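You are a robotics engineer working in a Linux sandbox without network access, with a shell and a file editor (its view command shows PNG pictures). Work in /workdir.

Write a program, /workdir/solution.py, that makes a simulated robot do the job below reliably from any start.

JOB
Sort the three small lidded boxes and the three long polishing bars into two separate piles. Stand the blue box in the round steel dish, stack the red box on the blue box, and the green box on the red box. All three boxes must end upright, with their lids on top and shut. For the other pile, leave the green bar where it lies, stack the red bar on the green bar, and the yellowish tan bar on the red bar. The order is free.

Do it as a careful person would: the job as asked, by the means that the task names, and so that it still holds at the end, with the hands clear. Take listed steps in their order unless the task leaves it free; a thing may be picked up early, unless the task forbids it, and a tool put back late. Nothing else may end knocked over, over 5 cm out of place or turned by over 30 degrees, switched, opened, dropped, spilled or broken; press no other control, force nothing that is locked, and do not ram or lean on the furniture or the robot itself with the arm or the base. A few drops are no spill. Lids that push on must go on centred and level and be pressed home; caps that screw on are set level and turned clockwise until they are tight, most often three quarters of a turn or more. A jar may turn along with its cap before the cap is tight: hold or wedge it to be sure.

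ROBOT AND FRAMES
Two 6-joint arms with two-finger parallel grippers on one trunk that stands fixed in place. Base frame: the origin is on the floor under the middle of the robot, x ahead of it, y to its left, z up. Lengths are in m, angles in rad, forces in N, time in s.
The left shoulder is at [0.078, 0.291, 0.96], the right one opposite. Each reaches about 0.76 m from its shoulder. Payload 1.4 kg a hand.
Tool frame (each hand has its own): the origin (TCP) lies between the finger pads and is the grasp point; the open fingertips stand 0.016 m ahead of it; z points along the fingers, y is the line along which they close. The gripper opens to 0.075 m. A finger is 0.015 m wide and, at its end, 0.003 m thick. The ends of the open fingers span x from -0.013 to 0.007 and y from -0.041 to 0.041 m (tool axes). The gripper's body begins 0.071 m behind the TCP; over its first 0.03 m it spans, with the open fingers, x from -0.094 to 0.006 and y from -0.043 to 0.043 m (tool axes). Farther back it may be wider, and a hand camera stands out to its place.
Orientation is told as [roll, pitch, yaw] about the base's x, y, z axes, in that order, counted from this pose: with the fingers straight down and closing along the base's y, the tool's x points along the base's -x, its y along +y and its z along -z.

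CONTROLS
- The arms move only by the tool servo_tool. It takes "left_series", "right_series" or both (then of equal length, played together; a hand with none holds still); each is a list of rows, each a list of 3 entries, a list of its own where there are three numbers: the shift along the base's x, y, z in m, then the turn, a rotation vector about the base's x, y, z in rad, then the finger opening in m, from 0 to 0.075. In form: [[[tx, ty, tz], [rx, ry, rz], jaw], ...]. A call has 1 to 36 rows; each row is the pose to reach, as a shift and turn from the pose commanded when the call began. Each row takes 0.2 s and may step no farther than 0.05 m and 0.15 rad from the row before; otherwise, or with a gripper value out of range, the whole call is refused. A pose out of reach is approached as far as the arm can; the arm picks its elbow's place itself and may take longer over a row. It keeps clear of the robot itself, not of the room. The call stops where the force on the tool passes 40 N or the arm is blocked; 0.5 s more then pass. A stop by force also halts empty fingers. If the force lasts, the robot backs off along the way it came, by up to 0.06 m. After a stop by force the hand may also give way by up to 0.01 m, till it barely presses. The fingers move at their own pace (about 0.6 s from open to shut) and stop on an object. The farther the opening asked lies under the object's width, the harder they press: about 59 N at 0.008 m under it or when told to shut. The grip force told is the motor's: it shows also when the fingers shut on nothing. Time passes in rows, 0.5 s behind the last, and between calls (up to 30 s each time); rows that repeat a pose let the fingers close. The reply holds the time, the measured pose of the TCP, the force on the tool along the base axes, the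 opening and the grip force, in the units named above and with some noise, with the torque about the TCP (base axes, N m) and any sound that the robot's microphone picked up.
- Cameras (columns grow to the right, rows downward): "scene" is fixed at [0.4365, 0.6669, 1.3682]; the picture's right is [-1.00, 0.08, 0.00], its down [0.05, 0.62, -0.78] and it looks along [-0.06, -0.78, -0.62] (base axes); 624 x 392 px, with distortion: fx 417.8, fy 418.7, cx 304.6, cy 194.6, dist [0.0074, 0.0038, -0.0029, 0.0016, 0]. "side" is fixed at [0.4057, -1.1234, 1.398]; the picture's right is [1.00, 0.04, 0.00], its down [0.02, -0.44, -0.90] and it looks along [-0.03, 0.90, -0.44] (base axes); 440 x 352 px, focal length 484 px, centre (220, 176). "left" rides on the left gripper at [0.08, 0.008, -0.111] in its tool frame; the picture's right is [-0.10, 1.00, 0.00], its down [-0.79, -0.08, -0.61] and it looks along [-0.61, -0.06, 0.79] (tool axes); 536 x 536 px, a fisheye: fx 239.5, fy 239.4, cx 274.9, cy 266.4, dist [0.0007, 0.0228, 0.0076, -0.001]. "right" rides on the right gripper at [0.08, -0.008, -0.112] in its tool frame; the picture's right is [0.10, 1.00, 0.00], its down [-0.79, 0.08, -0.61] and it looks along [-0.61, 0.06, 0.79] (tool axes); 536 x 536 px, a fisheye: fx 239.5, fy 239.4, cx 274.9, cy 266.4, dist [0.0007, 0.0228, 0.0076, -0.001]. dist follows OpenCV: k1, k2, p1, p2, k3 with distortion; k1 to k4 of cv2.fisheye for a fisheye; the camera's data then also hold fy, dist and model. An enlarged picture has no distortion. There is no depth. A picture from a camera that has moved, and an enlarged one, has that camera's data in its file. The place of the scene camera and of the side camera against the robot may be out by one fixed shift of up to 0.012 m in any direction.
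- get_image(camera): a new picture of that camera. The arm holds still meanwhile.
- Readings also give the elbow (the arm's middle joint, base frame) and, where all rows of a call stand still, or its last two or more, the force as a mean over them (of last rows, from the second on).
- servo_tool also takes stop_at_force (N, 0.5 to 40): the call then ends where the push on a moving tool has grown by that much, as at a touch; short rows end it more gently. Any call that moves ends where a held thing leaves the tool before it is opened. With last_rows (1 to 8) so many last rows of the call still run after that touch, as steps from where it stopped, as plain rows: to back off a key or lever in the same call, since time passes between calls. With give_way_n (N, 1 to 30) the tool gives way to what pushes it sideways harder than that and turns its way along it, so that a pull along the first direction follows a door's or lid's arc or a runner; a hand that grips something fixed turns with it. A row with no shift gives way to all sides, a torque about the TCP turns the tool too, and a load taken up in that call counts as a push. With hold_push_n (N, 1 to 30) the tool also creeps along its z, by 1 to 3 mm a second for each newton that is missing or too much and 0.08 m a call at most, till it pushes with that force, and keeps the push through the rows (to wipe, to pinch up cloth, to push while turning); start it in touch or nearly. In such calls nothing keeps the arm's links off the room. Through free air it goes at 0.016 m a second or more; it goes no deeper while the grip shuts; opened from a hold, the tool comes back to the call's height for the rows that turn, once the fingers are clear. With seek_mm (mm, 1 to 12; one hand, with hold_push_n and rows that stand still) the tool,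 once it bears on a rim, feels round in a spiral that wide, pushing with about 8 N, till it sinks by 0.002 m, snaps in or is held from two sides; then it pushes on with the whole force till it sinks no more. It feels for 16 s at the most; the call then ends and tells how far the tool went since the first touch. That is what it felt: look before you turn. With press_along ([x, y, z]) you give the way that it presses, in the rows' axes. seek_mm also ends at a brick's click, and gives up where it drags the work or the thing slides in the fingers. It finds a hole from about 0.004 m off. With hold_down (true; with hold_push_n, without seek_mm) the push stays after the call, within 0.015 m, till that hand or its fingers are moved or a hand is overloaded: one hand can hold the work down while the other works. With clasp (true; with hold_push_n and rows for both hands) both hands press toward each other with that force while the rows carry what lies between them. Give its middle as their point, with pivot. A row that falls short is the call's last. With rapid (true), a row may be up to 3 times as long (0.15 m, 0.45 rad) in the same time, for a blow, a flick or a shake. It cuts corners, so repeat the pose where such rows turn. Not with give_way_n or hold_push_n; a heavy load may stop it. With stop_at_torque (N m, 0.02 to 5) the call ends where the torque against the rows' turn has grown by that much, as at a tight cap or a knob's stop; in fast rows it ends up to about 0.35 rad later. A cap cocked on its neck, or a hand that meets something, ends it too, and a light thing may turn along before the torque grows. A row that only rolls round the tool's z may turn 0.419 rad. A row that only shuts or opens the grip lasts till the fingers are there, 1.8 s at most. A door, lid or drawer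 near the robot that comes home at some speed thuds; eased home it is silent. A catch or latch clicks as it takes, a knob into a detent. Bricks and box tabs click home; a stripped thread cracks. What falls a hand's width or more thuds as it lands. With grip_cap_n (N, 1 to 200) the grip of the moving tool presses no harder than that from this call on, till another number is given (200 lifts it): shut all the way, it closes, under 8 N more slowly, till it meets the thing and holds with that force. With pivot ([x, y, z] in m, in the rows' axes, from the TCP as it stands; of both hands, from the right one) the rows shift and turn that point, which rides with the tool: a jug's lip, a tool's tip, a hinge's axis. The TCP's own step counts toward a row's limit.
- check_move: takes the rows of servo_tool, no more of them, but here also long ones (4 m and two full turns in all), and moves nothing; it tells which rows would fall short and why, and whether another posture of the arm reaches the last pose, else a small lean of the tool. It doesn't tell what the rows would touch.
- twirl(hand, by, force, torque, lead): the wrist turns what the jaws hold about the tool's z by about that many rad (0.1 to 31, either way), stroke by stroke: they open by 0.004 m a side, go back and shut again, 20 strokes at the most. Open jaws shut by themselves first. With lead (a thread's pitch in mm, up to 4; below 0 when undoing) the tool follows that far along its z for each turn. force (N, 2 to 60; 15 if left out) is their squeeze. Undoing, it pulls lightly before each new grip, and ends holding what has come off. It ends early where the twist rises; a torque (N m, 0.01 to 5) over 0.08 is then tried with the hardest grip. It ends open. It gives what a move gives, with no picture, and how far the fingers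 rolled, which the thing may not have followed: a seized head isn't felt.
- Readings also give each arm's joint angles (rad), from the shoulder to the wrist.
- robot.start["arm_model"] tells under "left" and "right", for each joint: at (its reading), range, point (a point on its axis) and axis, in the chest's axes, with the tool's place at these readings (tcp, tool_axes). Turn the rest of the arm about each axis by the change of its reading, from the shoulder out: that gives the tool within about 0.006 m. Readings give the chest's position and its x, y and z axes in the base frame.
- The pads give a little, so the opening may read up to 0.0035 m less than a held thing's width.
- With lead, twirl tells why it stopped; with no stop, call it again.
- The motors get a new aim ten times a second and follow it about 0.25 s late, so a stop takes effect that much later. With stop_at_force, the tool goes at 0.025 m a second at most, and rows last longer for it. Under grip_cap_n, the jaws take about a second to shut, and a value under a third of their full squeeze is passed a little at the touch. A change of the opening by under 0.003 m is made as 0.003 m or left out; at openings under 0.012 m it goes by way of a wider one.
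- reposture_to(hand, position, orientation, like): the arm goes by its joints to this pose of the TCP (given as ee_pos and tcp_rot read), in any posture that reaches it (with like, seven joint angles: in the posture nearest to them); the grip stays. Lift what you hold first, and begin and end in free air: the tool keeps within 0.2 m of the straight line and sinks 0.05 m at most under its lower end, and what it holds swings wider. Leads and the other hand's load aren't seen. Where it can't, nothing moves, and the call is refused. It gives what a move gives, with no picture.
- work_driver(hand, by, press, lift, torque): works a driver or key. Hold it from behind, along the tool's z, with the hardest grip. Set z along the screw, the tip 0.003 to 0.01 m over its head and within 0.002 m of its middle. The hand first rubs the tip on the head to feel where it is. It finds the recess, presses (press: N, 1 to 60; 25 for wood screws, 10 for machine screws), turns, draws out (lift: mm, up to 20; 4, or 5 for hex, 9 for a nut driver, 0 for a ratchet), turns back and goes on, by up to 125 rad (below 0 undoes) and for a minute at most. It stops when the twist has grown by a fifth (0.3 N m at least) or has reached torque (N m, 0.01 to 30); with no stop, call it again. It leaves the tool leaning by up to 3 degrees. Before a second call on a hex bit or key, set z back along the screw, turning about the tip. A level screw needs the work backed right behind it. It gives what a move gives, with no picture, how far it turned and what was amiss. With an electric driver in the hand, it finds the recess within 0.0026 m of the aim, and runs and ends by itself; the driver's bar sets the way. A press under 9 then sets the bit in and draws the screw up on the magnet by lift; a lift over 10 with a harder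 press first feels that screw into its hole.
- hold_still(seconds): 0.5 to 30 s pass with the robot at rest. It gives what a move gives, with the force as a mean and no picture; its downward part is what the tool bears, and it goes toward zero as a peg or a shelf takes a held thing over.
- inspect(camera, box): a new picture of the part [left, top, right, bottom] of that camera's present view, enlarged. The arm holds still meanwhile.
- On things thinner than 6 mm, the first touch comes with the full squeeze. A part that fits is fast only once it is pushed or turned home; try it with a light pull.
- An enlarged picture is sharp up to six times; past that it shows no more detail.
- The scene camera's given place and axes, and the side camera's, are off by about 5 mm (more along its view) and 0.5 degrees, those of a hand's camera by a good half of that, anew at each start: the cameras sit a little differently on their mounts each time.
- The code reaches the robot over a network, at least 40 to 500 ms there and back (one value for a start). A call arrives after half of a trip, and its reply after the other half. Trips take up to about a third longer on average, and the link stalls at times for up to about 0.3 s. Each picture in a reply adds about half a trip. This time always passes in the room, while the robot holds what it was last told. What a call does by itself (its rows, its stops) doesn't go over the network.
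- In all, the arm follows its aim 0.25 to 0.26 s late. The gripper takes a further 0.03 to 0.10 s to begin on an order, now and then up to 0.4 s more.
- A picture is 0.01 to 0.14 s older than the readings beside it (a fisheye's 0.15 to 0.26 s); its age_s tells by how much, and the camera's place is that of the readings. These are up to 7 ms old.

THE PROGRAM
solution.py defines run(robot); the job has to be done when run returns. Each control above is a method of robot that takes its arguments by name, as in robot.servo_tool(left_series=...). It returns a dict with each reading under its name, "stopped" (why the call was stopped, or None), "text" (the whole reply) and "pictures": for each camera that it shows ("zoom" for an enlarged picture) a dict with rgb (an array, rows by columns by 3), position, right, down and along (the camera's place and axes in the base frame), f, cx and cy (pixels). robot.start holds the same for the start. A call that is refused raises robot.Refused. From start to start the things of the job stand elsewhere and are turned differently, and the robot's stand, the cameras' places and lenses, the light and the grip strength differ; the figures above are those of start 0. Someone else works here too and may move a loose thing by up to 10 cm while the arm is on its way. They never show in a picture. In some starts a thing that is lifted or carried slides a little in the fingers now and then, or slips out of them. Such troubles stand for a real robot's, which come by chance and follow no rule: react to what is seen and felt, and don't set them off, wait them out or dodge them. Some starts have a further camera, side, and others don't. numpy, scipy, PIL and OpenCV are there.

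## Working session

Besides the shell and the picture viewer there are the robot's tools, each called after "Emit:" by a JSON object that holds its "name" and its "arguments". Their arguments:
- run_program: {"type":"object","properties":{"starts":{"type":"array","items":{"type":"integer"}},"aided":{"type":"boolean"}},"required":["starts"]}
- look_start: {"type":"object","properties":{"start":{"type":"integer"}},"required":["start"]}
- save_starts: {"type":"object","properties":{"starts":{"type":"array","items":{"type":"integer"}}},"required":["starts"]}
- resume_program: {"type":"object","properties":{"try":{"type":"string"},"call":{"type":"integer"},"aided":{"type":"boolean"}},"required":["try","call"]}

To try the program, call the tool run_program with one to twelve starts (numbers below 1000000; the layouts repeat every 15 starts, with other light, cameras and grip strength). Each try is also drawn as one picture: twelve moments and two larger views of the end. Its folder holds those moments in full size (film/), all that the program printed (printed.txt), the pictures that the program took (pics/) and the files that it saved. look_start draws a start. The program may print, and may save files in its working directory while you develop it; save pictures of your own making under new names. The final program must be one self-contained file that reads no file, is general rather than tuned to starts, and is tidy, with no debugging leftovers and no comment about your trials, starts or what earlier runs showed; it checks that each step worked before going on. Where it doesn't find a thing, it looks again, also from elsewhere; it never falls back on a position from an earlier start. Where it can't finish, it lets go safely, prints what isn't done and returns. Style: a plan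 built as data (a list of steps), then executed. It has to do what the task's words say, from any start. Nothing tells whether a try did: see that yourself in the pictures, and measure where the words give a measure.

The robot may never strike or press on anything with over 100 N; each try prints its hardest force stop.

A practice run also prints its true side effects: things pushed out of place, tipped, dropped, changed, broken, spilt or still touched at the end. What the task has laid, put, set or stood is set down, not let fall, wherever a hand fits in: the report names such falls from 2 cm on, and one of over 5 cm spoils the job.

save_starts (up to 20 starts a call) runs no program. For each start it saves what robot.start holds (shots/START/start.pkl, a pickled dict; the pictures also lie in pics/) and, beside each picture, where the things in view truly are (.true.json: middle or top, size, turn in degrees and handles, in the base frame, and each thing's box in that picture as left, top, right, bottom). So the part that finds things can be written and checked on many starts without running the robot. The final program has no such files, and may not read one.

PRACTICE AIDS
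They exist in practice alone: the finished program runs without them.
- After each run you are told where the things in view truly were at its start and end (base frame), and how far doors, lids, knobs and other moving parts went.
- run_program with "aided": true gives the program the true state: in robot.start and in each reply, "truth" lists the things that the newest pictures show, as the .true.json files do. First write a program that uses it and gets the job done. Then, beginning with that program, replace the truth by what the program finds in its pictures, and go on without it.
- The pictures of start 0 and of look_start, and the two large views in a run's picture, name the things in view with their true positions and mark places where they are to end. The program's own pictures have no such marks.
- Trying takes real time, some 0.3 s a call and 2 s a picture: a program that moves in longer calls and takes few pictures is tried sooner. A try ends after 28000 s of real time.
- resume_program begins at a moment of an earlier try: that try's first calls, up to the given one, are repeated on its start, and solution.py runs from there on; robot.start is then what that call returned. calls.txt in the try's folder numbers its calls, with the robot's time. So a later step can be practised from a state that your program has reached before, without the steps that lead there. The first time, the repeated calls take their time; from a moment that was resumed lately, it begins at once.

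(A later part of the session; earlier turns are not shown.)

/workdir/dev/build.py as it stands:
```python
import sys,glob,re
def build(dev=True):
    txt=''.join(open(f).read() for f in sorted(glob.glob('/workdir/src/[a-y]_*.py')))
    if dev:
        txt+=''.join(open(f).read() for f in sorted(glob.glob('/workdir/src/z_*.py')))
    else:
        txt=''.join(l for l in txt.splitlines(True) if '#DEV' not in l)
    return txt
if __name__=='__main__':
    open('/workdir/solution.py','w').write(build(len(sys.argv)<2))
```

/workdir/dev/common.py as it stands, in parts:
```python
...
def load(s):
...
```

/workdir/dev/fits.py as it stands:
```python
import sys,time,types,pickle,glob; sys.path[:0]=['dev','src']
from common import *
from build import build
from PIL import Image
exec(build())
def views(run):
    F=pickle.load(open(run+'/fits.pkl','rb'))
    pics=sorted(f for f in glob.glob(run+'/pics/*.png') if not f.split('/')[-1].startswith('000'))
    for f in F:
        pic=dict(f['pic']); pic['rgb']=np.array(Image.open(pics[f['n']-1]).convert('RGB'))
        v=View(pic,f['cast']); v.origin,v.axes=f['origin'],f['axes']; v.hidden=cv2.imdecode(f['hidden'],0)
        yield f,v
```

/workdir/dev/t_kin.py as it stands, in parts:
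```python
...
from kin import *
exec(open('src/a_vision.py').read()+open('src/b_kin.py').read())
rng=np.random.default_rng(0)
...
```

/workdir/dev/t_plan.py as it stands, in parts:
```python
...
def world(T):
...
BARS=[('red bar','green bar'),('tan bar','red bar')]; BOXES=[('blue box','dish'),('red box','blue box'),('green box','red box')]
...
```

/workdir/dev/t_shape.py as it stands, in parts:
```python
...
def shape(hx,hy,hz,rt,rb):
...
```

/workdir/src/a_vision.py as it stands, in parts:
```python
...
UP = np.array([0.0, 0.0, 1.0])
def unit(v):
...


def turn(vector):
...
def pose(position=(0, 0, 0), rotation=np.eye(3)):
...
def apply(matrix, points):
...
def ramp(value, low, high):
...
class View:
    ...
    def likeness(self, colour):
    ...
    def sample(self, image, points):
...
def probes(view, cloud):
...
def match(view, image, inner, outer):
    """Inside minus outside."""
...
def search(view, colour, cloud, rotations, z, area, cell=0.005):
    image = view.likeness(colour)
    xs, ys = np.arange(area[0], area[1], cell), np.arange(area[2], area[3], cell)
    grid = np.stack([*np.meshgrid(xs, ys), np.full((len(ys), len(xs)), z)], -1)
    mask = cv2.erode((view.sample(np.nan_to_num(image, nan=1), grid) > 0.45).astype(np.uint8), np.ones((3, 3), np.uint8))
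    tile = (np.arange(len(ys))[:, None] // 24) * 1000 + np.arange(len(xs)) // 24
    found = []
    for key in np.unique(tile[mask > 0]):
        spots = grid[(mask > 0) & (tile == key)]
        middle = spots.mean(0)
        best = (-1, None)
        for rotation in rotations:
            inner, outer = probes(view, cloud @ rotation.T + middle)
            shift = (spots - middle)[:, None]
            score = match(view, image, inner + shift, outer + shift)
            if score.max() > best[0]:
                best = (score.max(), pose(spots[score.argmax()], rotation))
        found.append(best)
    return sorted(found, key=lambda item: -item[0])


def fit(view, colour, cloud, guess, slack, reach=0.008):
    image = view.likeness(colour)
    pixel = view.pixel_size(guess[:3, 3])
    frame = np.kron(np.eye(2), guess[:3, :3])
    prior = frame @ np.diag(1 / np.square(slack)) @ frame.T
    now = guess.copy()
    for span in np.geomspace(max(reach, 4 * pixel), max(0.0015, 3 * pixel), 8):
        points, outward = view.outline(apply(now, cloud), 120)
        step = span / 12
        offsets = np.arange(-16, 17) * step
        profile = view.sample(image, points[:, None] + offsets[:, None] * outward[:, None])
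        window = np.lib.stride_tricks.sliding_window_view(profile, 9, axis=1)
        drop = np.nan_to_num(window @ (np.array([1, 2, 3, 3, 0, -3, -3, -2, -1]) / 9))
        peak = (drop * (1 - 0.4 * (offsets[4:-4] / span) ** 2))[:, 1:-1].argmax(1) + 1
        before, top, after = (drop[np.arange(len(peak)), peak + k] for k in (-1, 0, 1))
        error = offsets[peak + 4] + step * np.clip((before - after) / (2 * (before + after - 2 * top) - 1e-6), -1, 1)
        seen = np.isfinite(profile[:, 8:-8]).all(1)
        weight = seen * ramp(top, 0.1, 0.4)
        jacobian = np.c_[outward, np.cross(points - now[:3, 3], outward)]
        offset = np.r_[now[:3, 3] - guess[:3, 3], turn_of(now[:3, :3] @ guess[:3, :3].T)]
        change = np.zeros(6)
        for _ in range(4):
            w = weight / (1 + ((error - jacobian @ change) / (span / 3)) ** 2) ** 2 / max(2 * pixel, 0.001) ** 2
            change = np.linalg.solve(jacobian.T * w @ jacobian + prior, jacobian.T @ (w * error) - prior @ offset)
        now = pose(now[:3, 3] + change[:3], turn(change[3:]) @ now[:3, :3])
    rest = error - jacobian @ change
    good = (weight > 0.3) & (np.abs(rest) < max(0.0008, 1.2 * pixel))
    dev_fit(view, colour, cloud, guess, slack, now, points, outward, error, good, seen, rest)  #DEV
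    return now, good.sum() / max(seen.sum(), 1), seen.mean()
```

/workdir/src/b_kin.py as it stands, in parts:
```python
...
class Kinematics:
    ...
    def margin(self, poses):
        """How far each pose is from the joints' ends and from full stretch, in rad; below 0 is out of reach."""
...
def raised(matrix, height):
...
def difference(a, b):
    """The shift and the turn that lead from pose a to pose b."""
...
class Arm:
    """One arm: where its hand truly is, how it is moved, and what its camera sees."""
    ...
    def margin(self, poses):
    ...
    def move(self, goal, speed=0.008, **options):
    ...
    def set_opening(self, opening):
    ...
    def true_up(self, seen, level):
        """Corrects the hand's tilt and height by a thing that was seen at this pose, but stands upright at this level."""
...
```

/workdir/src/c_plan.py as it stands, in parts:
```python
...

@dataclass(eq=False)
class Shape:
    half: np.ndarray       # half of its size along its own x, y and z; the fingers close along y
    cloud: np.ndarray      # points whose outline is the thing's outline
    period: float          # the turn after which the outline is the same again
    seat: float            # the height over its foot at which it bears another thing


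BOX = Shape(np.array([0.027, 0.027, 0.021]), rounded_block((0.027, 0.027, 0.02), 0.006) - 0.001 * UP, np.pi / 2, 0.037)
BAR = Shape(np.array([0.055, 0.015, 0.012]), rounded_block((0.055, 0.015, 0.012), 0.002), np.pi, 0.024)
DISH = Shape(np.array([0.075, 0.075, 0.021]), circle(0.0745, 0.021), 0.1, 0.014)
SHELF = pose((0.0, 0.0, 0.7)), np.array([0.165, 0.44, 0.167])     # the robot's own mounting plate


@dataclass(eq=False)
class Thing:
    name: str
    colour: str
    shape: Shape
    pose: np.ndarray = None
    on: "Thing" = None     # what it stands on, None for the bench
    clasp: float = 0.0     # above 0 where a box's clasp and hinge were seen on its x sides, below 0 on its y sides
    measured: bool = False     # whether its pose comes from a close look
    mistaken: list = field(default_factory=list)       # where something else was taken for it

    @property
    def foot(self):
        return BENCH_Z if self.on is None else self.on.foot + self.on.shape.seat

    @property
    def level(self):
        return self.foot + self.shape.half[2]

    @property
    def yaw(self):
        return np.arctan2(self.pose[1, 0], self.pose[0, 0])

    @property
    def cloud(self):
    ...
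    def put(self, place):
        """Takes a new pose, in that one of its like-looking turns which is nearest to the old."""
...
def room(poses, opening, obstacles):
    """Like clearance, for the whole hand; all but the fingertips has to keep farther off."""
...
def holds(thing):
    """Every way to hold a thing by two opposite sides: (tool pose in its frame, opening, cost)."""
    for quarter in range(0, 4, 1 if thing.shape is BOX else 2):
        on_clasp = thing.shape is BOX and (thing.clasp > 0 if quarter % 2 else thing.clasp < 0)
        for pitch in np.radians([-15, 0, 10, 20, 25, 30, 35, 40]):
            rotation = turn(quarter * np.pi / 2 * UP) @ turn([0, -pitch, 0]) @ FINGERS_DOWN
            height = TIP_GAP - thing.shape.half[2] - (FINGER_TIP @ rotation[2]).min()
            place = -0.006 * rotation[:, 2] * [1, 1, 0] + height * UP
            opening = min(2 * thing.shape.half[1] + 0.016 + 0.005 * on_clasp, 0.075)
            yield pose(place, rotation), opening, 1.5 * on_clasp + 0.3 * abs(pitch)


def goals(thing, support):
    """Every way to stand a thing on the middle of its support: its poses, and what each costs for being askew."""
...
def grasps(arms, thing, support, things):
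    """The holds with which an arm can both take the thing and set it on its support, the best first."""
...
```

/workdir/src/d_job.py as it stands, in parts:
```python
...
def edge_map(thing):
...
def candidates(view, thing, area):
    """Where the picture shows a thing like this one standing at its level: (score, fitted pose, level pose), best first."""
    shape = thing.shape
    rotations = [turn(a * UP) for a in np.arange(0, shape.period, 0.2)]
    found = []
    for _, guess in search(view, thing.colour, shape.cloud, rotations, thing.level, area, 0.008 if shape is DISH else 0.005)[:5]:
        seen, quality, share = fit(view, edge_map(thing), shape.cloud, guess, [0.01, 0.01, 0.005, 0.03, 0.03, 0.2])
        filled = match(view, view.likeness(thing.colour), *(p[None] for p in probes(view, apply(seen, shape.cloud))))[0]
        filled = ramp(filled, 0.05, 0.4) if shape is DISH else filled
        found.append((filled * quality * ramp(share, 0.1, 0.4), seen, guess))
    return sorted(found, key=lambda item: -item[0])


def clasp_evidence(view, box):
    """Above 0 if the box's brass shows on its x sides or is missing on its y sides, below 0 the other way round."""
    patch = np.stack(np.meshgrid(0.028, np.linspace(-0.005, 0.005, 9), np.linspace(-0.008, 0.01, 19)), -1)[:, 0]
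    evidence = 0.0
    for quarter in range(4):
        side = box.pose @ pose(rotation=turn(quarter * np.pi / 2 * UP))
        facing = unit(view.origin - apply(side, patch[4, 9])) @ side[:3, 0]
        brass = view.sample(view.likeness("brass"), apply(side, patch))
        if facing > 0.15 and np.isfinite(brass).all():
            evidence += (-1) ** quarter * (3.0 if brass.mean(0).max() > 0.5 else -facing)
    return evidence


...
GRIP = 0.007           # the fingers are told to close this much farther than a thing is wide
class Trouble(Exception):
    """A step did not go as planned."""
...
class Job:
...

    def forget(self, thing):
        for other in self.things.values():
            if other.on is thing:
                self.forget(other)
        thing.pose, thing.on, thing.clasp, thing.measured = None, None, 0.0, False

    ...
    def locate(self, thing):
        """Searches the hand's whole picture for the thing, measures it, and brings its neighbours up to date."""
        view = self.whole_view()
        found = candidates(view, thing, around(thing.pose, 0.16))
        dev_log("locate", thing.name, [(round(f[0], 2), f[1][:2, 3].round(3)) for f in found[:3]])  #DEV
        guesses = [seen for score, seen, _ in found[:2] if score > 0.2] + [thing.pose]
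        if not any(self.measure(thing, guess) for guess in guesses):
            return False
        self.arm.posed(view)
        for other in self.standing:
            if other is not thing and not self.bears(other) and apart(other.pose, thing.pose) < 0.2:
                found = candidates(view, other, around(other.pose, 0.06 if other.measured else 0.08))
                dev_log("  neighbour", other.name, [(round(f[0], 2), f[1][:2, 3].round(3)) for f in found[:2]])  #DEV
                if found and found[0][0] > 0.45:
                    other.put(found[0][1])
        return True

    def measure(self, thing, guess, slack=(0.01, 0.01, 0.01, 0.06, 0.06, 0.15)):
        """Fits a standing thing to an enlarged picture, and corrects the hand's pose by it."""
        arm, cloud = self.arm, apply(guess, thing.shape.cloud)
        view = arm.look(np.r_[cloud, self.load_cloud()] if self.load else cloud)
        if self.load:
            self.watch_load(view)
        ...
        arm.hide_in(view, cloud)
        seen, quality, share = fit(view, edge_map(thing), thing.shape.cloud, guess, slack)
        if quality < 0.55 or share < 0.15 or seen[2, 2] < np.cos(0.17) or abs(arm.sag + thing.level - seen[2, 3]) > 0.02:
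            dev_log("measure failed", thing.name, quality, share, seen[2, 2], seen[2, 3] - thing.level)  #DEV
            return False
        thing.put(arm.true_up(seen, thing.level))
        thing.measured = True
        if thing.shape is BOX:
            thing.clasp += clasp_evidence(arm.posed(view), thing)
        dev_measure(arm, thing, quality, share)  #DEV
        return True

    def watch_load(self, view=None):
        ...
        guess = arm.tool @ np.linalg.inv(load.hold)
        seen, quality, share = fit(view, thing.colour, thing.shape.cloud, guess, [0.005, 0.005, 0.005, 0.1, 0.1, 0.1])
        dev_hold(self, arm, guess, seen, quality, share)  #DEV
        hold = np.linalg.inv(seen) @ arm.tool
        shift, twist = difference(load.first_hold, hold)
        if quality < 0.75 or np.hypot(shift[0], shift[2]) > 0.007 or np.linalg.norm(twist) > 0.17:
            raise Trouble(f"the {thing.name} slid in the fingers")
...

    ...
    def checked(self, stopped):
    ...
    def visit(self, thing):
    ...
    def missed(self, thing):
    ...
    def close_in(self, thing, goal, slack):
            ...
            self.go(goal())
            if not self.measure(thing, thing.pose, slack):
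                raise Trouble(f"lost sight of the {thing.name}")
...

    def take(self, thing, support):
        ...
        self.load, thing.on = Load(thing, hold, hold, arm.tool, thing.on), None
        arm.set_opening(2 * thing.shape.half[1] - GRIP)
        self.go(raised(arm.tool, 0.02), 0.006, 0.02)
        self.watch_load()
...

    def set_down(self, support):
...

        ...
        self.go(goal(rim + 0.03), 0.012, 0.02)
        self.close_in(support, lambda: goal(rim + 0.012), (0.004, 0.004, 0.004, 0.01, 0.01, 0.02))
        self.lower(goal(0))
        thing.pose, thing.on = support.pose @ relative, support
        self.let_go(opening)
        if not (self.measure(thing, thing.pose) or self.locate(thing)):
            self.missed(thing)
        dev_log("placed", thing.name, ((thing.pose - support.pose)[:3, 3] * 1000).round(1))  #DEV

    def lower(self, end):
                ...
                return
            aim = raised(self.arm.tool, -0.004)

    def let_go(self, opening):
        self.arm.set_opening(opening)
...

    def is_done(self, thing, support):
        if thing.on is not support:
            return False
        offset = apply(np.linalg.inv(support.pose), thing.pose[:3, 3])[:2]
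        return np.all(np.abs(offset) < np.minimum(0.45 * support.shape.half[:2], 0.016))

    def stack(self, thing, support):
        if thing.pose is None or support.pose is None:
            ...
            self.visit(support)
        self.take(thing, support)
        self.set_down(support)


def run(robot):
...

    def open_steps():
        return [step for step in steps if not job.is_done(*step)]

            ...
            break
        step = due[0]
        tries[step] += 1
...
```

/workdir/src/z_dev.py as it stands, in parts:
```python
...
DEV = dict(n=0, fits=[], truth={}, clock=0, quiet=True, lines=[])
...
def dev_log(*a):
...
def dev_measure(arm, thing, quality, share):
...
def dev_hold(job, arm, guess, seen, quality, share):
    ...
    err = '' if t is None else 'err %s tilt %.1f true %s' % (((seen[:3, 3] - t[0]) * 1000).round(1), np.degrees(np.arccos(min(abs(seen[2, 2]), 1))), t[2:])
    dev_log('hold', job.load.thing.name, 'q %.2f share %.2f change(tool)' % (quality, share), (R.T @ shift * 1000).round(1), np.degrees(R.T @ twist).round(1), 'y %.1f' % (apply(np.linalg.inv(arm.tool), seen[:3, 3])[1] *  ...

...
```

View /workdir/view/m_hold.png

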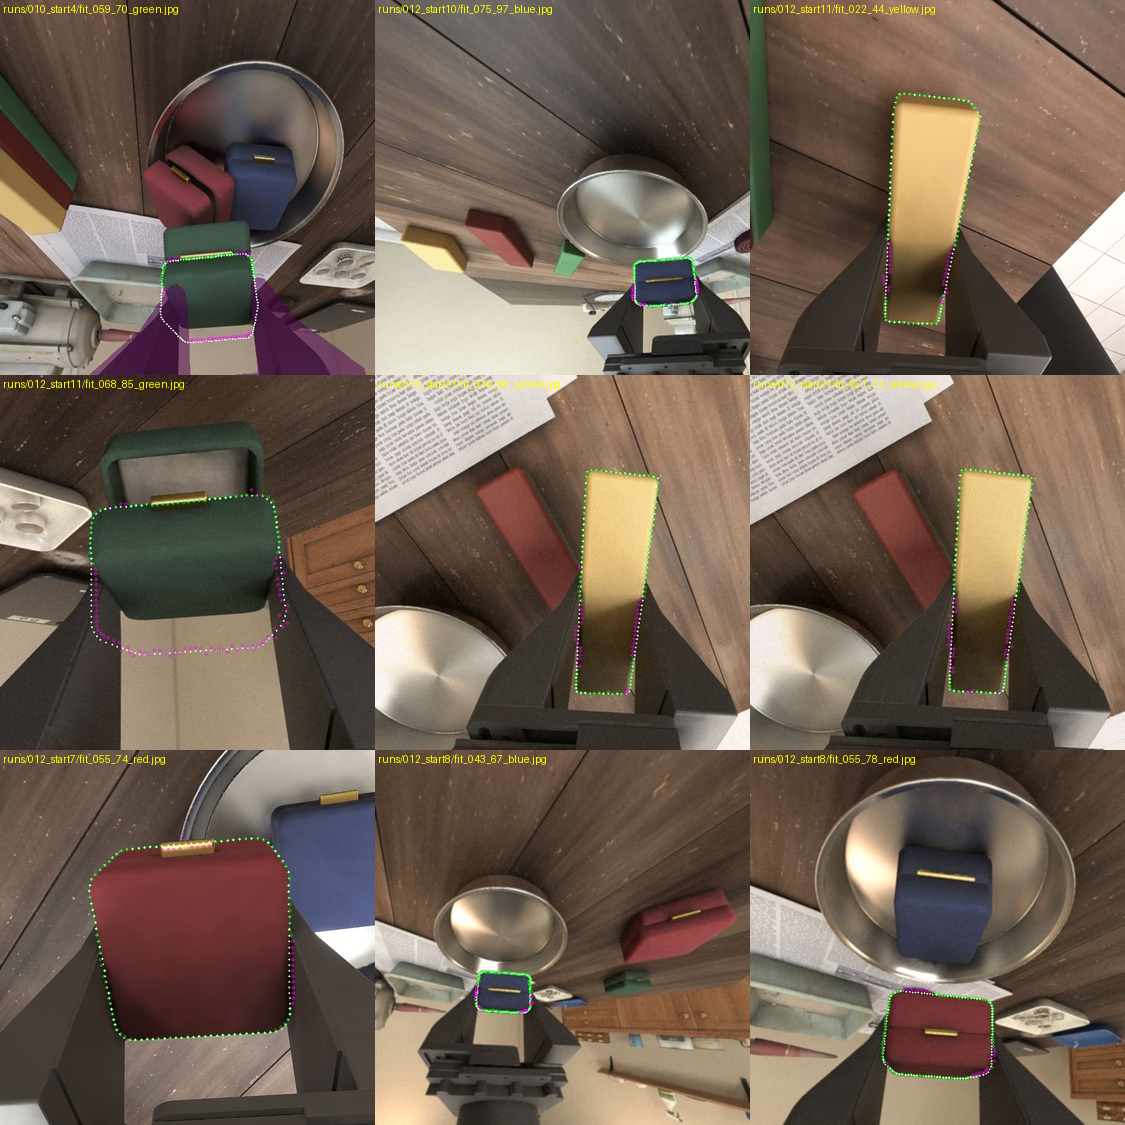

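```bash
cd /workdir; cat > dev/t_marg.py <<'E'
exec(open('dev/t_plan.py').read().split("if __name__")[0])
for s,a,b,pre in [(4,'red bar','green bar',0),(8,'red bar','green bar',0),(11,'red bar','green bar',0),(2,'red box','blue box',3),(13,'red box','blue box',3),(6,'tan bar','red bar',1),(10,'green box','red box',4),(11,'blue box','dish',2)]:
    st,T=load(s); rb=types.SimpleNamespace(start=st); arms=[Arm(rb,'left'),Arm(rb,'right')]
    W=world(T)
    for x,y in (BARS+BOXES)[:pre]: W[x].pose=goals(W[x],W[y])[0][0]; W[x].on=W[y]
    print(s,a,W[a].pose[:2,3],round(np.degrees(W[a].yaw)),'->',W[b].pose[:2,3],round(np.degrees(W[b].yaw)))
    for g in grasps(arms,W[a],W[b],list(W.values()))[:3]:
        P=(W[a].pose@g.hold)[None]
        gaps={n:round(1000*room(P,g.opening,[t])[0]) for n,t in W.items() if n!=a}
        print('   ',g.arm.name,round(np.degrees(np.arccos(-g.hold[2,2]))),'cost %.1f'%g.cost,'margin %.2f'%g.arm.margin(P)[0],{k:v for k,v in gaps.items() if v<max(gaps.values())},max(gaps.values()))
E
python dev/t_marg.py; cat dev/t_clasp.py
```

```text
4 red bar [ 0.38 -0.05] 180 -> [ 0.538 -0.053] 23
    right 40 cost 1.8 margin 0.88 {'blue box': 5, 'tan bar': 4} 11
    right 35 cost 1.8 margin 0.96 {'blue box': 7, 'tan bar': 4} 15
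    right 30 cost 1.9 margin 1.03 {'blue box': 8, 'tan bar': 3} 16
8 red bar [ 0.43 -0.1 ] 180 -> [ 0.554 -0.21 ] 121
    right 0 cost 0.8 margin 0.58 {'dish': 19, 'blue box': 8, 'tan bar': 16} 20
    right 30 cost 0.9 margin 1.06 {'blue box': 7} 16
    right 25 cost 0.9 margin 1.16 {'blue box': 7} 17
11 red bar [ 0.405 -0.153] -175 -> [ 0.495 -0.245] -77
    right 0 cost 1.5 margin 0.75 {'green bar': 14, 'tan bar': 4} 20
    right 10 cost 2.0 margin 1.01 {'tan bar': 3} 19
    right 15 cost 2.1 margin 0.34 {'dish': 11, 'green bar': 9, 'tan bar': 4} 14
2 red box [0.409 0.093] 162 -> [0.53 0.04] 0
    left 40 cost 1.0 margin 0.53 {'dish': 7} 11
    left 35 cost 1.0 margin 0.57 {'dish': 7} 15
    left 30 cost 1.0 margin 0.61 {'dish': 7} 16
13 red box [0.321 0.14 ] -80 -> [ 0.48 -0.01] 0
    right 20 cost 1.3 margin 0.38 {} 6
    right 25 cost 1.6 margin 0.55 {} 17
    right 30 cost 1.7 margin 0.68 {} 16
6 tan bar [ 0.288 -0.227] 143 -> [ 0.498 -0.048] 1
    right 15 cost 1.5 margin 0.85 {} 14
    right 0 cost 2.4 margin 0.70 {} 16
    right 0 cost 4.4 margin 0.04 {} 8
10 green box [0.485 0.164] 59 -> [ 0.58 -0.01] 0
    left 40 cost 1.7 margin 0.95 {} 11
    right 40 cost 3.2 margin 0.22 {} 11
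    left 40 cost 3.2 margin 0.56 {} 11
11 blue box [ 0.356 -0.039] -126 -> [0.52  0.002] 0
    right 30 cost 1.7 margin 0.90 {} 16
    right 25 cost 1.7 margin 1.00 {'red box': 15} 17
    right 35 cost 1.8 margin 0.80 {} 15
exec(open("dev/fits.py").read())
np.set_printoptions(precision=2,suppress=True,linewidth=200)
ims=[]
for r in sys.argv[1:]:
  for f,v in views(r):
    if abs(f['cloud'][:,0].max()-0.027)>0.002: continue
    P,q,s=fit(v,f['colour'],BOX.cloud,f['now'],[.01,.01,.01,.2,.2,.2],0.005)
    for k in range(4):
        S=P@pose(rotation=turn(k*np.pi/2*UP))
        if unit(v.origin-S[:3,3]-0.027*S[:3,0])@S[:3,0]>0.1:
            ys,zs=np.meshgrid(np.arange(-30,30,.25)/1000,np.arange(24,-24,-.25)/1000)
            g=apply(S,np.stack([0*ys+0.028,ys,zs],-1))
            im=v.sample(v.rgb,g); m=v.sample(v.likeness('yellow'),g)
            im=np.vstack([im,np.repeat(m[...,None]*255,3,2)]); im[96]=255; im[192+96]=128
            ims.append(np.nan_to_num(im).clip(0,255).astype(np.uint8))
cv2.imwrite('view/a.png',np.hstack(ims[:6])[...,::-1])
```

```bash
cd /workdir; cat > dev/t_clasp.py <<'E'
exec(open("dev/fits.py").read())
np.set_printoptions(precision=2,suppress=True,linewidth=200)
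ims=[]
for r in sys.argv[1:]:
  last=None
  for f,v in views(r):
    if abs(f['cloud'][:,0].max()-0.027)>0.002 or f['slack'][3]!=0.06: continue
    P=f['now']
    for k in range(4):
        S=P@pose(rotation=turn(k*np.pi/2*UP))
        fc=unit(v.origin-S[:3,3]-0.027*S[:3,0])@S[:3,0]
        if fc>0.15:
            ys,zs=np.meshgrid(np.arange(-30,30,.5)/1000,np.arange(24,-24,-.5)/1000)
            g=apply(S,np.stack([0*ys+0.028,ys,zs],-1))
            im=v.sample(v.rgb,g); m=v.sample(v.likeness(f['colour']),g);b=v.sample(v.likeness('brass'),g)
            im=np.vstack([im,np.stack([m,b,0*b],-1)*255]); im[48,:8]=255; im[96+48,:8]=128
            im=np.nan_to_num(im).clip(0,255).astype(np.uint8).copy()
            cv2.putText(im,'%.2f'%fc,(2,10),0,.35,(255,255,255))
            ims.append(im)
print(len(ims))
ims=ims[:48]; ims+=[0*ims[0]]*(-len(ims)%12)
cv2.imwrite('view/a.png',np.vstack([np.hstack(ims[i:i+12]) for i in range(0,len(ims),12)])[...,::-1])
E
python dev/t_clasp.py runs/012_start10 runs/012_start8 runs/012_start7 runs/012_start4
```

```text
36
```

View /workdir/view/a.png

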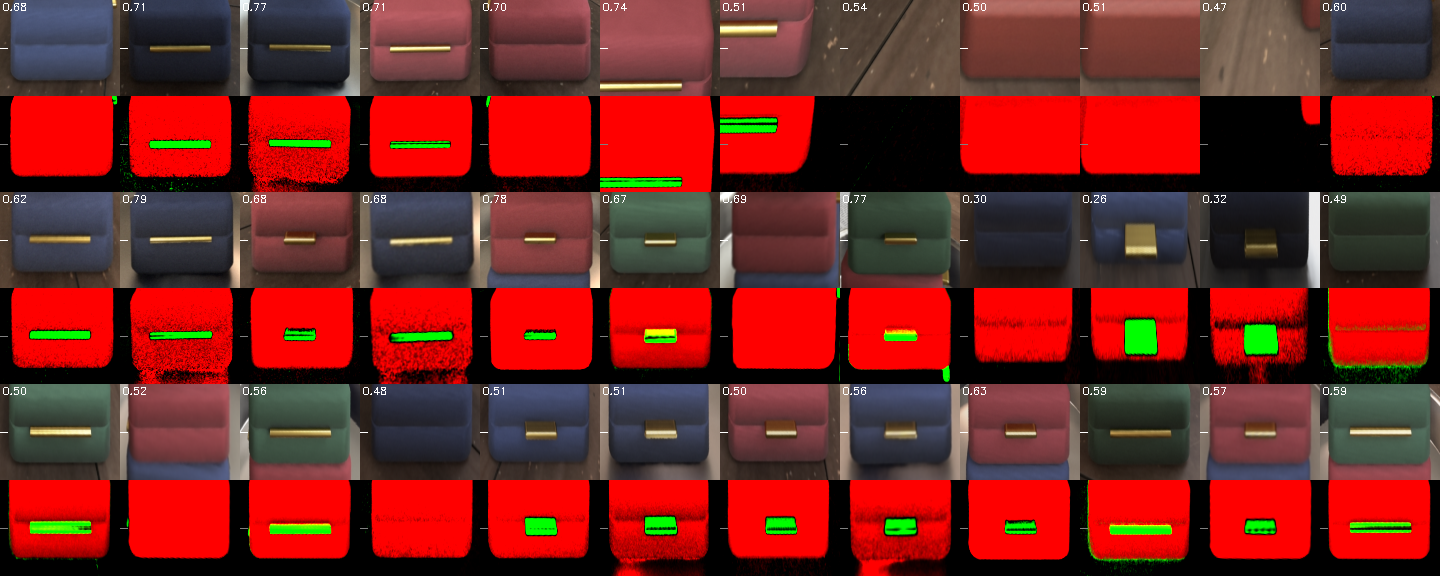

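```bash
cd /workdir; cp -r src dev/src_v1; python - <<'E'
import re
def sub(f,a,b,n=1):
    t=open(f).read(); assert t.count(a)>=1,(f,a); assert n==0 or t.count(a)==n,(f,a,t.count(a)); open(f,'w').write(t.replace(a,b))
V='src/a_vision.py'; P='src/c_plan.py'; J='src/d_job.py'
sub(V,"""    mask = cv2.erode((view.sample(np.nan_to_num(image, nan=1), grid) > 0.45).astype(np.uint8), np.ones((3, 3), np.uint8))
""","""    mask = cv2.blur(np.nan_to_num(view.sample(np.nan_to_num(image, nan=1), grid)), (4, 4)) > 0.45
""")
sub(V,"(mask > 0) & (tile == key)","mask & (tile == key)")
sub(V,"tile[mask > 0]","tile[mask]")
sub(V,"def fit(view,",'''@dataclass
class Fit:
    """A pose found by fitting an outline, and how each stretch of that outline fared."""
    pose: np.ndarray
    outward: np.ndarray
    seen: np.ndarray       # in the picture and not hidden
    good: np.ndarray       # lying on an edge

    @property
    def quality(self):
        return self.good.sum() / max(self.seen.sum(), 1)

    @property
    def share(self):
        return self.seen.mean()


def fit(view,''')
sub(V,"    return now, good.sum() / max(seen.sum(), 1), seen.mean()","    return Fit(now, outward, seen, good)")
sub(P,"""    measured: bool = False ""","""    centred: bool = False      # whether it was seen to stand on the middle of that
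    measured: bool = False """)
sub(P,"""            opening = min(2 * thing.shape.half[1] + 0.016 + 0.005 * on_clasp, 0.075)
            yield pose(place, rotation), opening, 1.5 * on_clasp + 0.3 * abs(pitch)
""","""            for play, cost in ((0.016, 0.0), (0.010, 1.2)):
                opening = min(2 * thing.shape.half[1] + play + 0.005 * on_clasp, 0.075)
                yield pose(place, rotation), opening, cost + 1.5 * on_clasp + 0.3 * abs(pitch)
""")
sub(J,"""        seen, quality, share = fit(view, edge_map(thing), shape.cloud, guess, [0.01, 0.01, 0.005, 0.03, 0.03, 0.2])
        filled = match(view, view.likeness(thing.colour), *(p[None] for p in probes(view, apply(seen, shape.cloud))))[0]
""","""        seen = fit(view, edge_map(thing), shape.cloud, guess, [0.01, 0.01, 0.005, 0.03, 0.03, 0.2])
        filled = match(view, view.likeness(thing.colour), *(p[None] for p in probes(view, apply(seen.pose, shape.cloud))))[0]
""")
sub(J,"found.append((filled * quality * ramp(share, 0.1, 0.4), seen, guess))","found.append((filled * seen.quality * ramp(seen.share, 0.1, 0.4), seen.pose, guess))")
sub(J,"np.linspace(-0.008, 0.01, 19)","np.linspace(-0.008, 0.01, 37)")
sub(J,"patch[4, 9]","patch[4, 18]")
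sub(J,"brass.mean(0).max() > 0.5","brass.mean() > 0.05")
sub(J,"""    def forget(self, thing):""","""    def place(self, thing, seen):
        \"\"\"Takes a new pose for a thing, and shifts the rest of its pile along.\"\"\"
        shift = (seen - thing.pose)[:2, 3]
        for other in self.standing:
            if other is not thing and other.lowest is thing.lowest:
                other.pose = pose([*shift, 0]) @ other.pose
        thing.put(seen)

    def forget(self, thing):""")
sub(P,"""    @property
    def foot(self):""","""    @property
    def lowest(self):
        return self if self.on is None else self.on.lowest

    @property
    def foot(self):""")
sub(J,"                    other.put(found[0][1])","                    self.place(other, found[0][1])")
sub(J,"""        seen, quality, share = fit(view, edge_map(thing), thing.shape.cloud, guess, slack)
        if quality < 0.55 or share < 0.15 or seen[2, 2] < np.cos(0.17) or abs(arm.sag + thing.level - seen[2, 3]) > 0.02:
            dev_log("measure failed", thing.name, quality, share, seen[2, 2], seen[2, 3] - thing.level)  #DEV
            return False
        thing.put(arm.true_up(seen, thing.level))
""","""        seen = fit(view, edge_map(thing), thing.shape.cloud, guess, slack)
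        if (seen.quality < (0.5 if thing.shape is DISH else 0.65) or seen.share < least_share or seen.pose[2, 2] < np.cos(0.17)
                or abs(arm.sag + thing.level - seen.pose[2, 3]) > 0.022):
            dev_log("measure failed", thing.name, seen.quality, seen.share, seen.pose[2, 2], seen.pose[2, 3] - thing.level)  #DEV
            return False
        self.place(thing, arm.true_up(seen.pose, thing.level))
""")
sub(J,"def measure(self, thing, guess, slack=(0.01, 0.01, 0.01, 0.06, 0.06, 0.15)):","def measure(self, thing, guess, slack=(0.01, 0.01, 0.01, 0.06, 0.06, 0.15), least_share=0.25):")
sub(J,"dev_measure(arm, thing, quality, share)","dev_measure(arm, thing, seen.quality, seen.share)")
sub(J,"""        seen, quality, share = fit(view, thing.colour, thing.shape.cloud, guess, [0.005, 0.005, 0.005, 0.1, 0.1, 0.1])
        dev_hold(self, arm, guess, seen, quality, share)  #DEV
        hold = np.linalg.inv(seen) @ arm.tool
        shift, twist = difference(load.first_hold, hold)
        if quality < 0.75 or""","""        seen = fit(view, thing.colour, thing.shape.cloud, guess, [0.005, 0.005, 0.005, 0.1, 0.1, 0.1])
        lengthwise = seen.outward @ view.axes[1]
        ends = min(seen.good[lengthwise > 0.7].mean(), seen.good[lengthwise < -0.7].mean())
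        dev_hold(self, arm, guess, seen.pose, seen.quality, ends)  #DEV
        hold = np.linalg.inv(seen.pose) @ arm.tool
        shift, twist = difference(load.first_hold, hold)
        if ends < 0.4 or""")
sub('src/z_dev.py',"'q %.2f share %.2f change","'q %.2f ends %.2f change")
sub(J,"            if not self.measure(thing, thing.pose, slack):","            if not self.measure(thing, thing.pose, slack, 0.05):")
sub(J,"(0.004, 0.004, 0.004, 0.01, 0.01, 0.02)","(0.003, 0.003, 0.001, 0.005, 0.005, 0.02)")
sub(J,"""        thing.pose, thing.on = support.pose @ relative, support
        self.let_go(opening)
        if not (self.measure(thing, thing.pose) or self.locate(thing)):
            self.missed(thing)
        dev_log("placed", thing.name, ((thing.pose - support.pose)[:3, 3] * 1000).round(1))  #DEV
""","""        middle = support.pose
        thing.pose, thing.on = middle @ relative, support
        self.let_go(opening)
        if not (self.measure(thing, thing.pose) or self.locate(thing)):
            self.missed(thing)
        offset = apply(np.linalg.inv(middle), thing.pose[:3, 3])[:2]
        thing.centred = np.all(np.abs(offset) < np.minimum(0.45 * support.shape.half[:2], 0.016))
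        dev_log("placed", thing.name, (offset * 1000).round(1))  #DEV
""")
sub(J,"        arm.set_opening(2 * thing.shape.half[1] - GRIP)\n","        thing.centred = False\n        arm.set_opening(2 * thing.shape.half[1] - GRIP)\n")
sub(J,"        for _ in range(4):\n            self.checked(self.arm.move(aim","        for _ in range(6):\n            self.checked(self.arm.move(aim")
sub(J,"            aim = raised(self.arm.tool, -0.004)\n","            aim = raised(self.arm.tool, -0.004)\n        raise Trouble(f\"the {self.load.thing.name} found nothing to stand on\")\n")
sub(J,"""    def is_done(self, thing, support):
        if thing.on is not support:
            return False
        offset = apply(np.linalg.inv(support.pose), thing.pose[:3, 3])[:2]
        return np.all(np.abs(offset) < np.minimum(0.45 * support.shape.half[:2], 0.016))

""","")
sub(J,"        self.take(thing, support)\n","        if not thing.measured and not grasps(self.arms, thing, support, self.standing):\n            self.visit(thing)\n        self.take(thing, support)\n")
sub(J,"return [step for step in steps if not job.is_done(*step)]","return [(thing, support) for thing, support in steps if not (thing.on is support and thing.centred)]")
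sub(J,"step = due[0]","step = min(due, key=tries.get)")
E
cat > dev/t_survey.py <<'E'
exec(open("dev/fits.py").read())
# replay all hold fits: quality of the two ends
for r in sorted(glob.glob('runs/012*')):
    out=[]
    for f,v in views(r):
        if f['slack'][3]!=0.1: continue
        s=fit(v,f['colour'],f['cloud'],f['guess'],f['slack'])
        l=s.outward@v.axes[1]
        out.append('%.2f'%min(s.good[l>0.7].mean(),s.good[l<-0.7].mean()))
    print(r,sorted(out)[:8])
E
python dev/t_survey.py
```

```text
runs/012_start10 ['0.76', '0.84', '0.89', '0.89', '0.89', '0.89', '0.92', '1.00']
runs/012_start11 ['0.00', '0.00', '0.78', '0.81', '0.84', '0.89', '0.89', '0.92']
runs/012_start21 ['0.18', '0.27', '0.45', '0.55', '0.55', '0.55', '0.63', '0.64']
runs/012_start4 ['0.85', '0.92', '1.00', '1.00', '1.00', '1.00', '1.00', '1.00']
runs/012_start7 ['0.65', '0.65', '0.65', '0.65', '0.67', '0.70', '0.82', '0.93']
runs/012_start8 ['0.33', '0.69', '0.71', '0.77', '0.83', '0.84', '0.86', '0.86']
```

```bash
cd /workdir; cat > dev/t_ends.py <<'E'
exec(open("dev/fits.py").read())
ims=[]
for r in sys.argv[1:]:
    for f,v in views(r):
        if f['slack'][3]!=0.1: continue
        s=fit(v,f['colour'],f['cloud'],f['guess'],f['slack'])
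        l=s.outward@v.axes[1]
        e=(s.good[l>0.7].mean(),s.good[l<-0.7].mean())
        if min(e)<0.5:
            print(r,f['name'],e,(l>0.7).sum(),(l<-.7).sum())
            a=cv2.imread(r+'/'+f['name']+'.jpg'); m=np.nan_to_num(v.likeness(f['colour']))
            ims.append(np.vstack([a,np.repeat(m[...,None]*255,3,2).astype(np.uint8)]))
cv2.imwrite('view/a.png',cv2.resize(np.hstack(ims[:4]),None,fx=.7,fy=.7))
E
python dev/t_ends.py runs/012_start21 runs/012_start8
```

```text
runs/012_start21 fit_022_48_yellow (np.float64(0.2727272727272727), np.float64(1.0)) 11 15
runs/012_start21 fit_023_49_yellow (np.float64(0.45454545454545453), np.float64(1.0)) 11 15
runs/012_start21 fit_040_63_yellow (np.float64(0.18181818181818182), np.float64(1.0)) 11 15
runs/012_start8 fit_025_51_yellow (np.float64(0.3333333333333333), np.float64(0.9583333333333334)) 12 24
```

View /workdir/view/a.png

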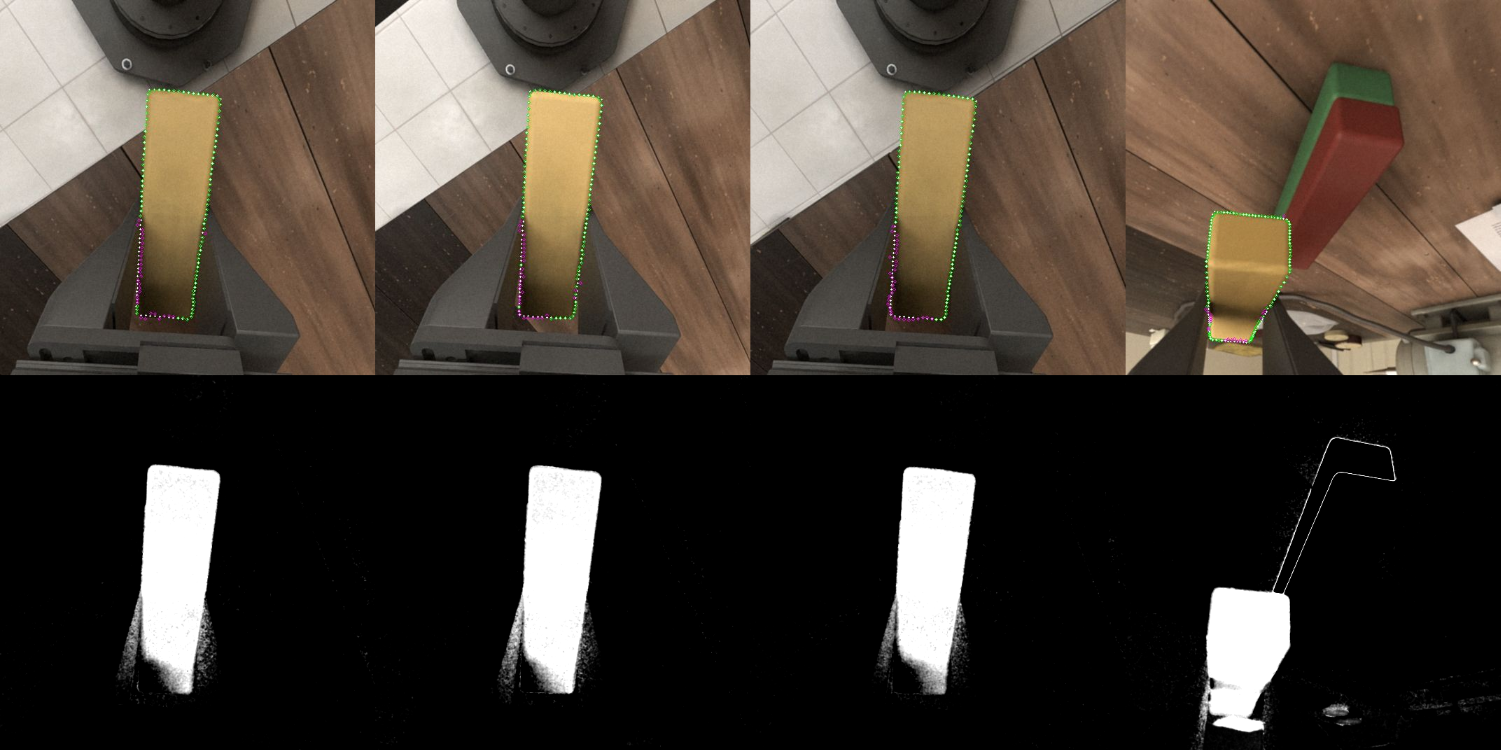

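```bash
cd /workdir; cat > dev/sub.py <<'E'
def sub(f,a,b,n=1):
    f={'V':'src/a_vision.py','K':'src/b_kin.py','P':'src/c_plan.py','J':'src/d_job.py','Z':'src/z_dev.py'}.get(f,f)
    t=open(f).read(); assert t.count(a)>=1,(f,a); assert n==0 or t.count(a)==n,(f,a,t.count(a)); open(f,'w').write(t.replace(a,b))
E
python - <<'E'
exec(open('dev/sub.py').read())
sub('J',"        if ends < 0.4 or","        if seen.quality < 0.55 or (thing.shape is BOX and ends < 0.4) or")
E
python dev/build.py; python -c "import solution"
```

```text
(no output)
```

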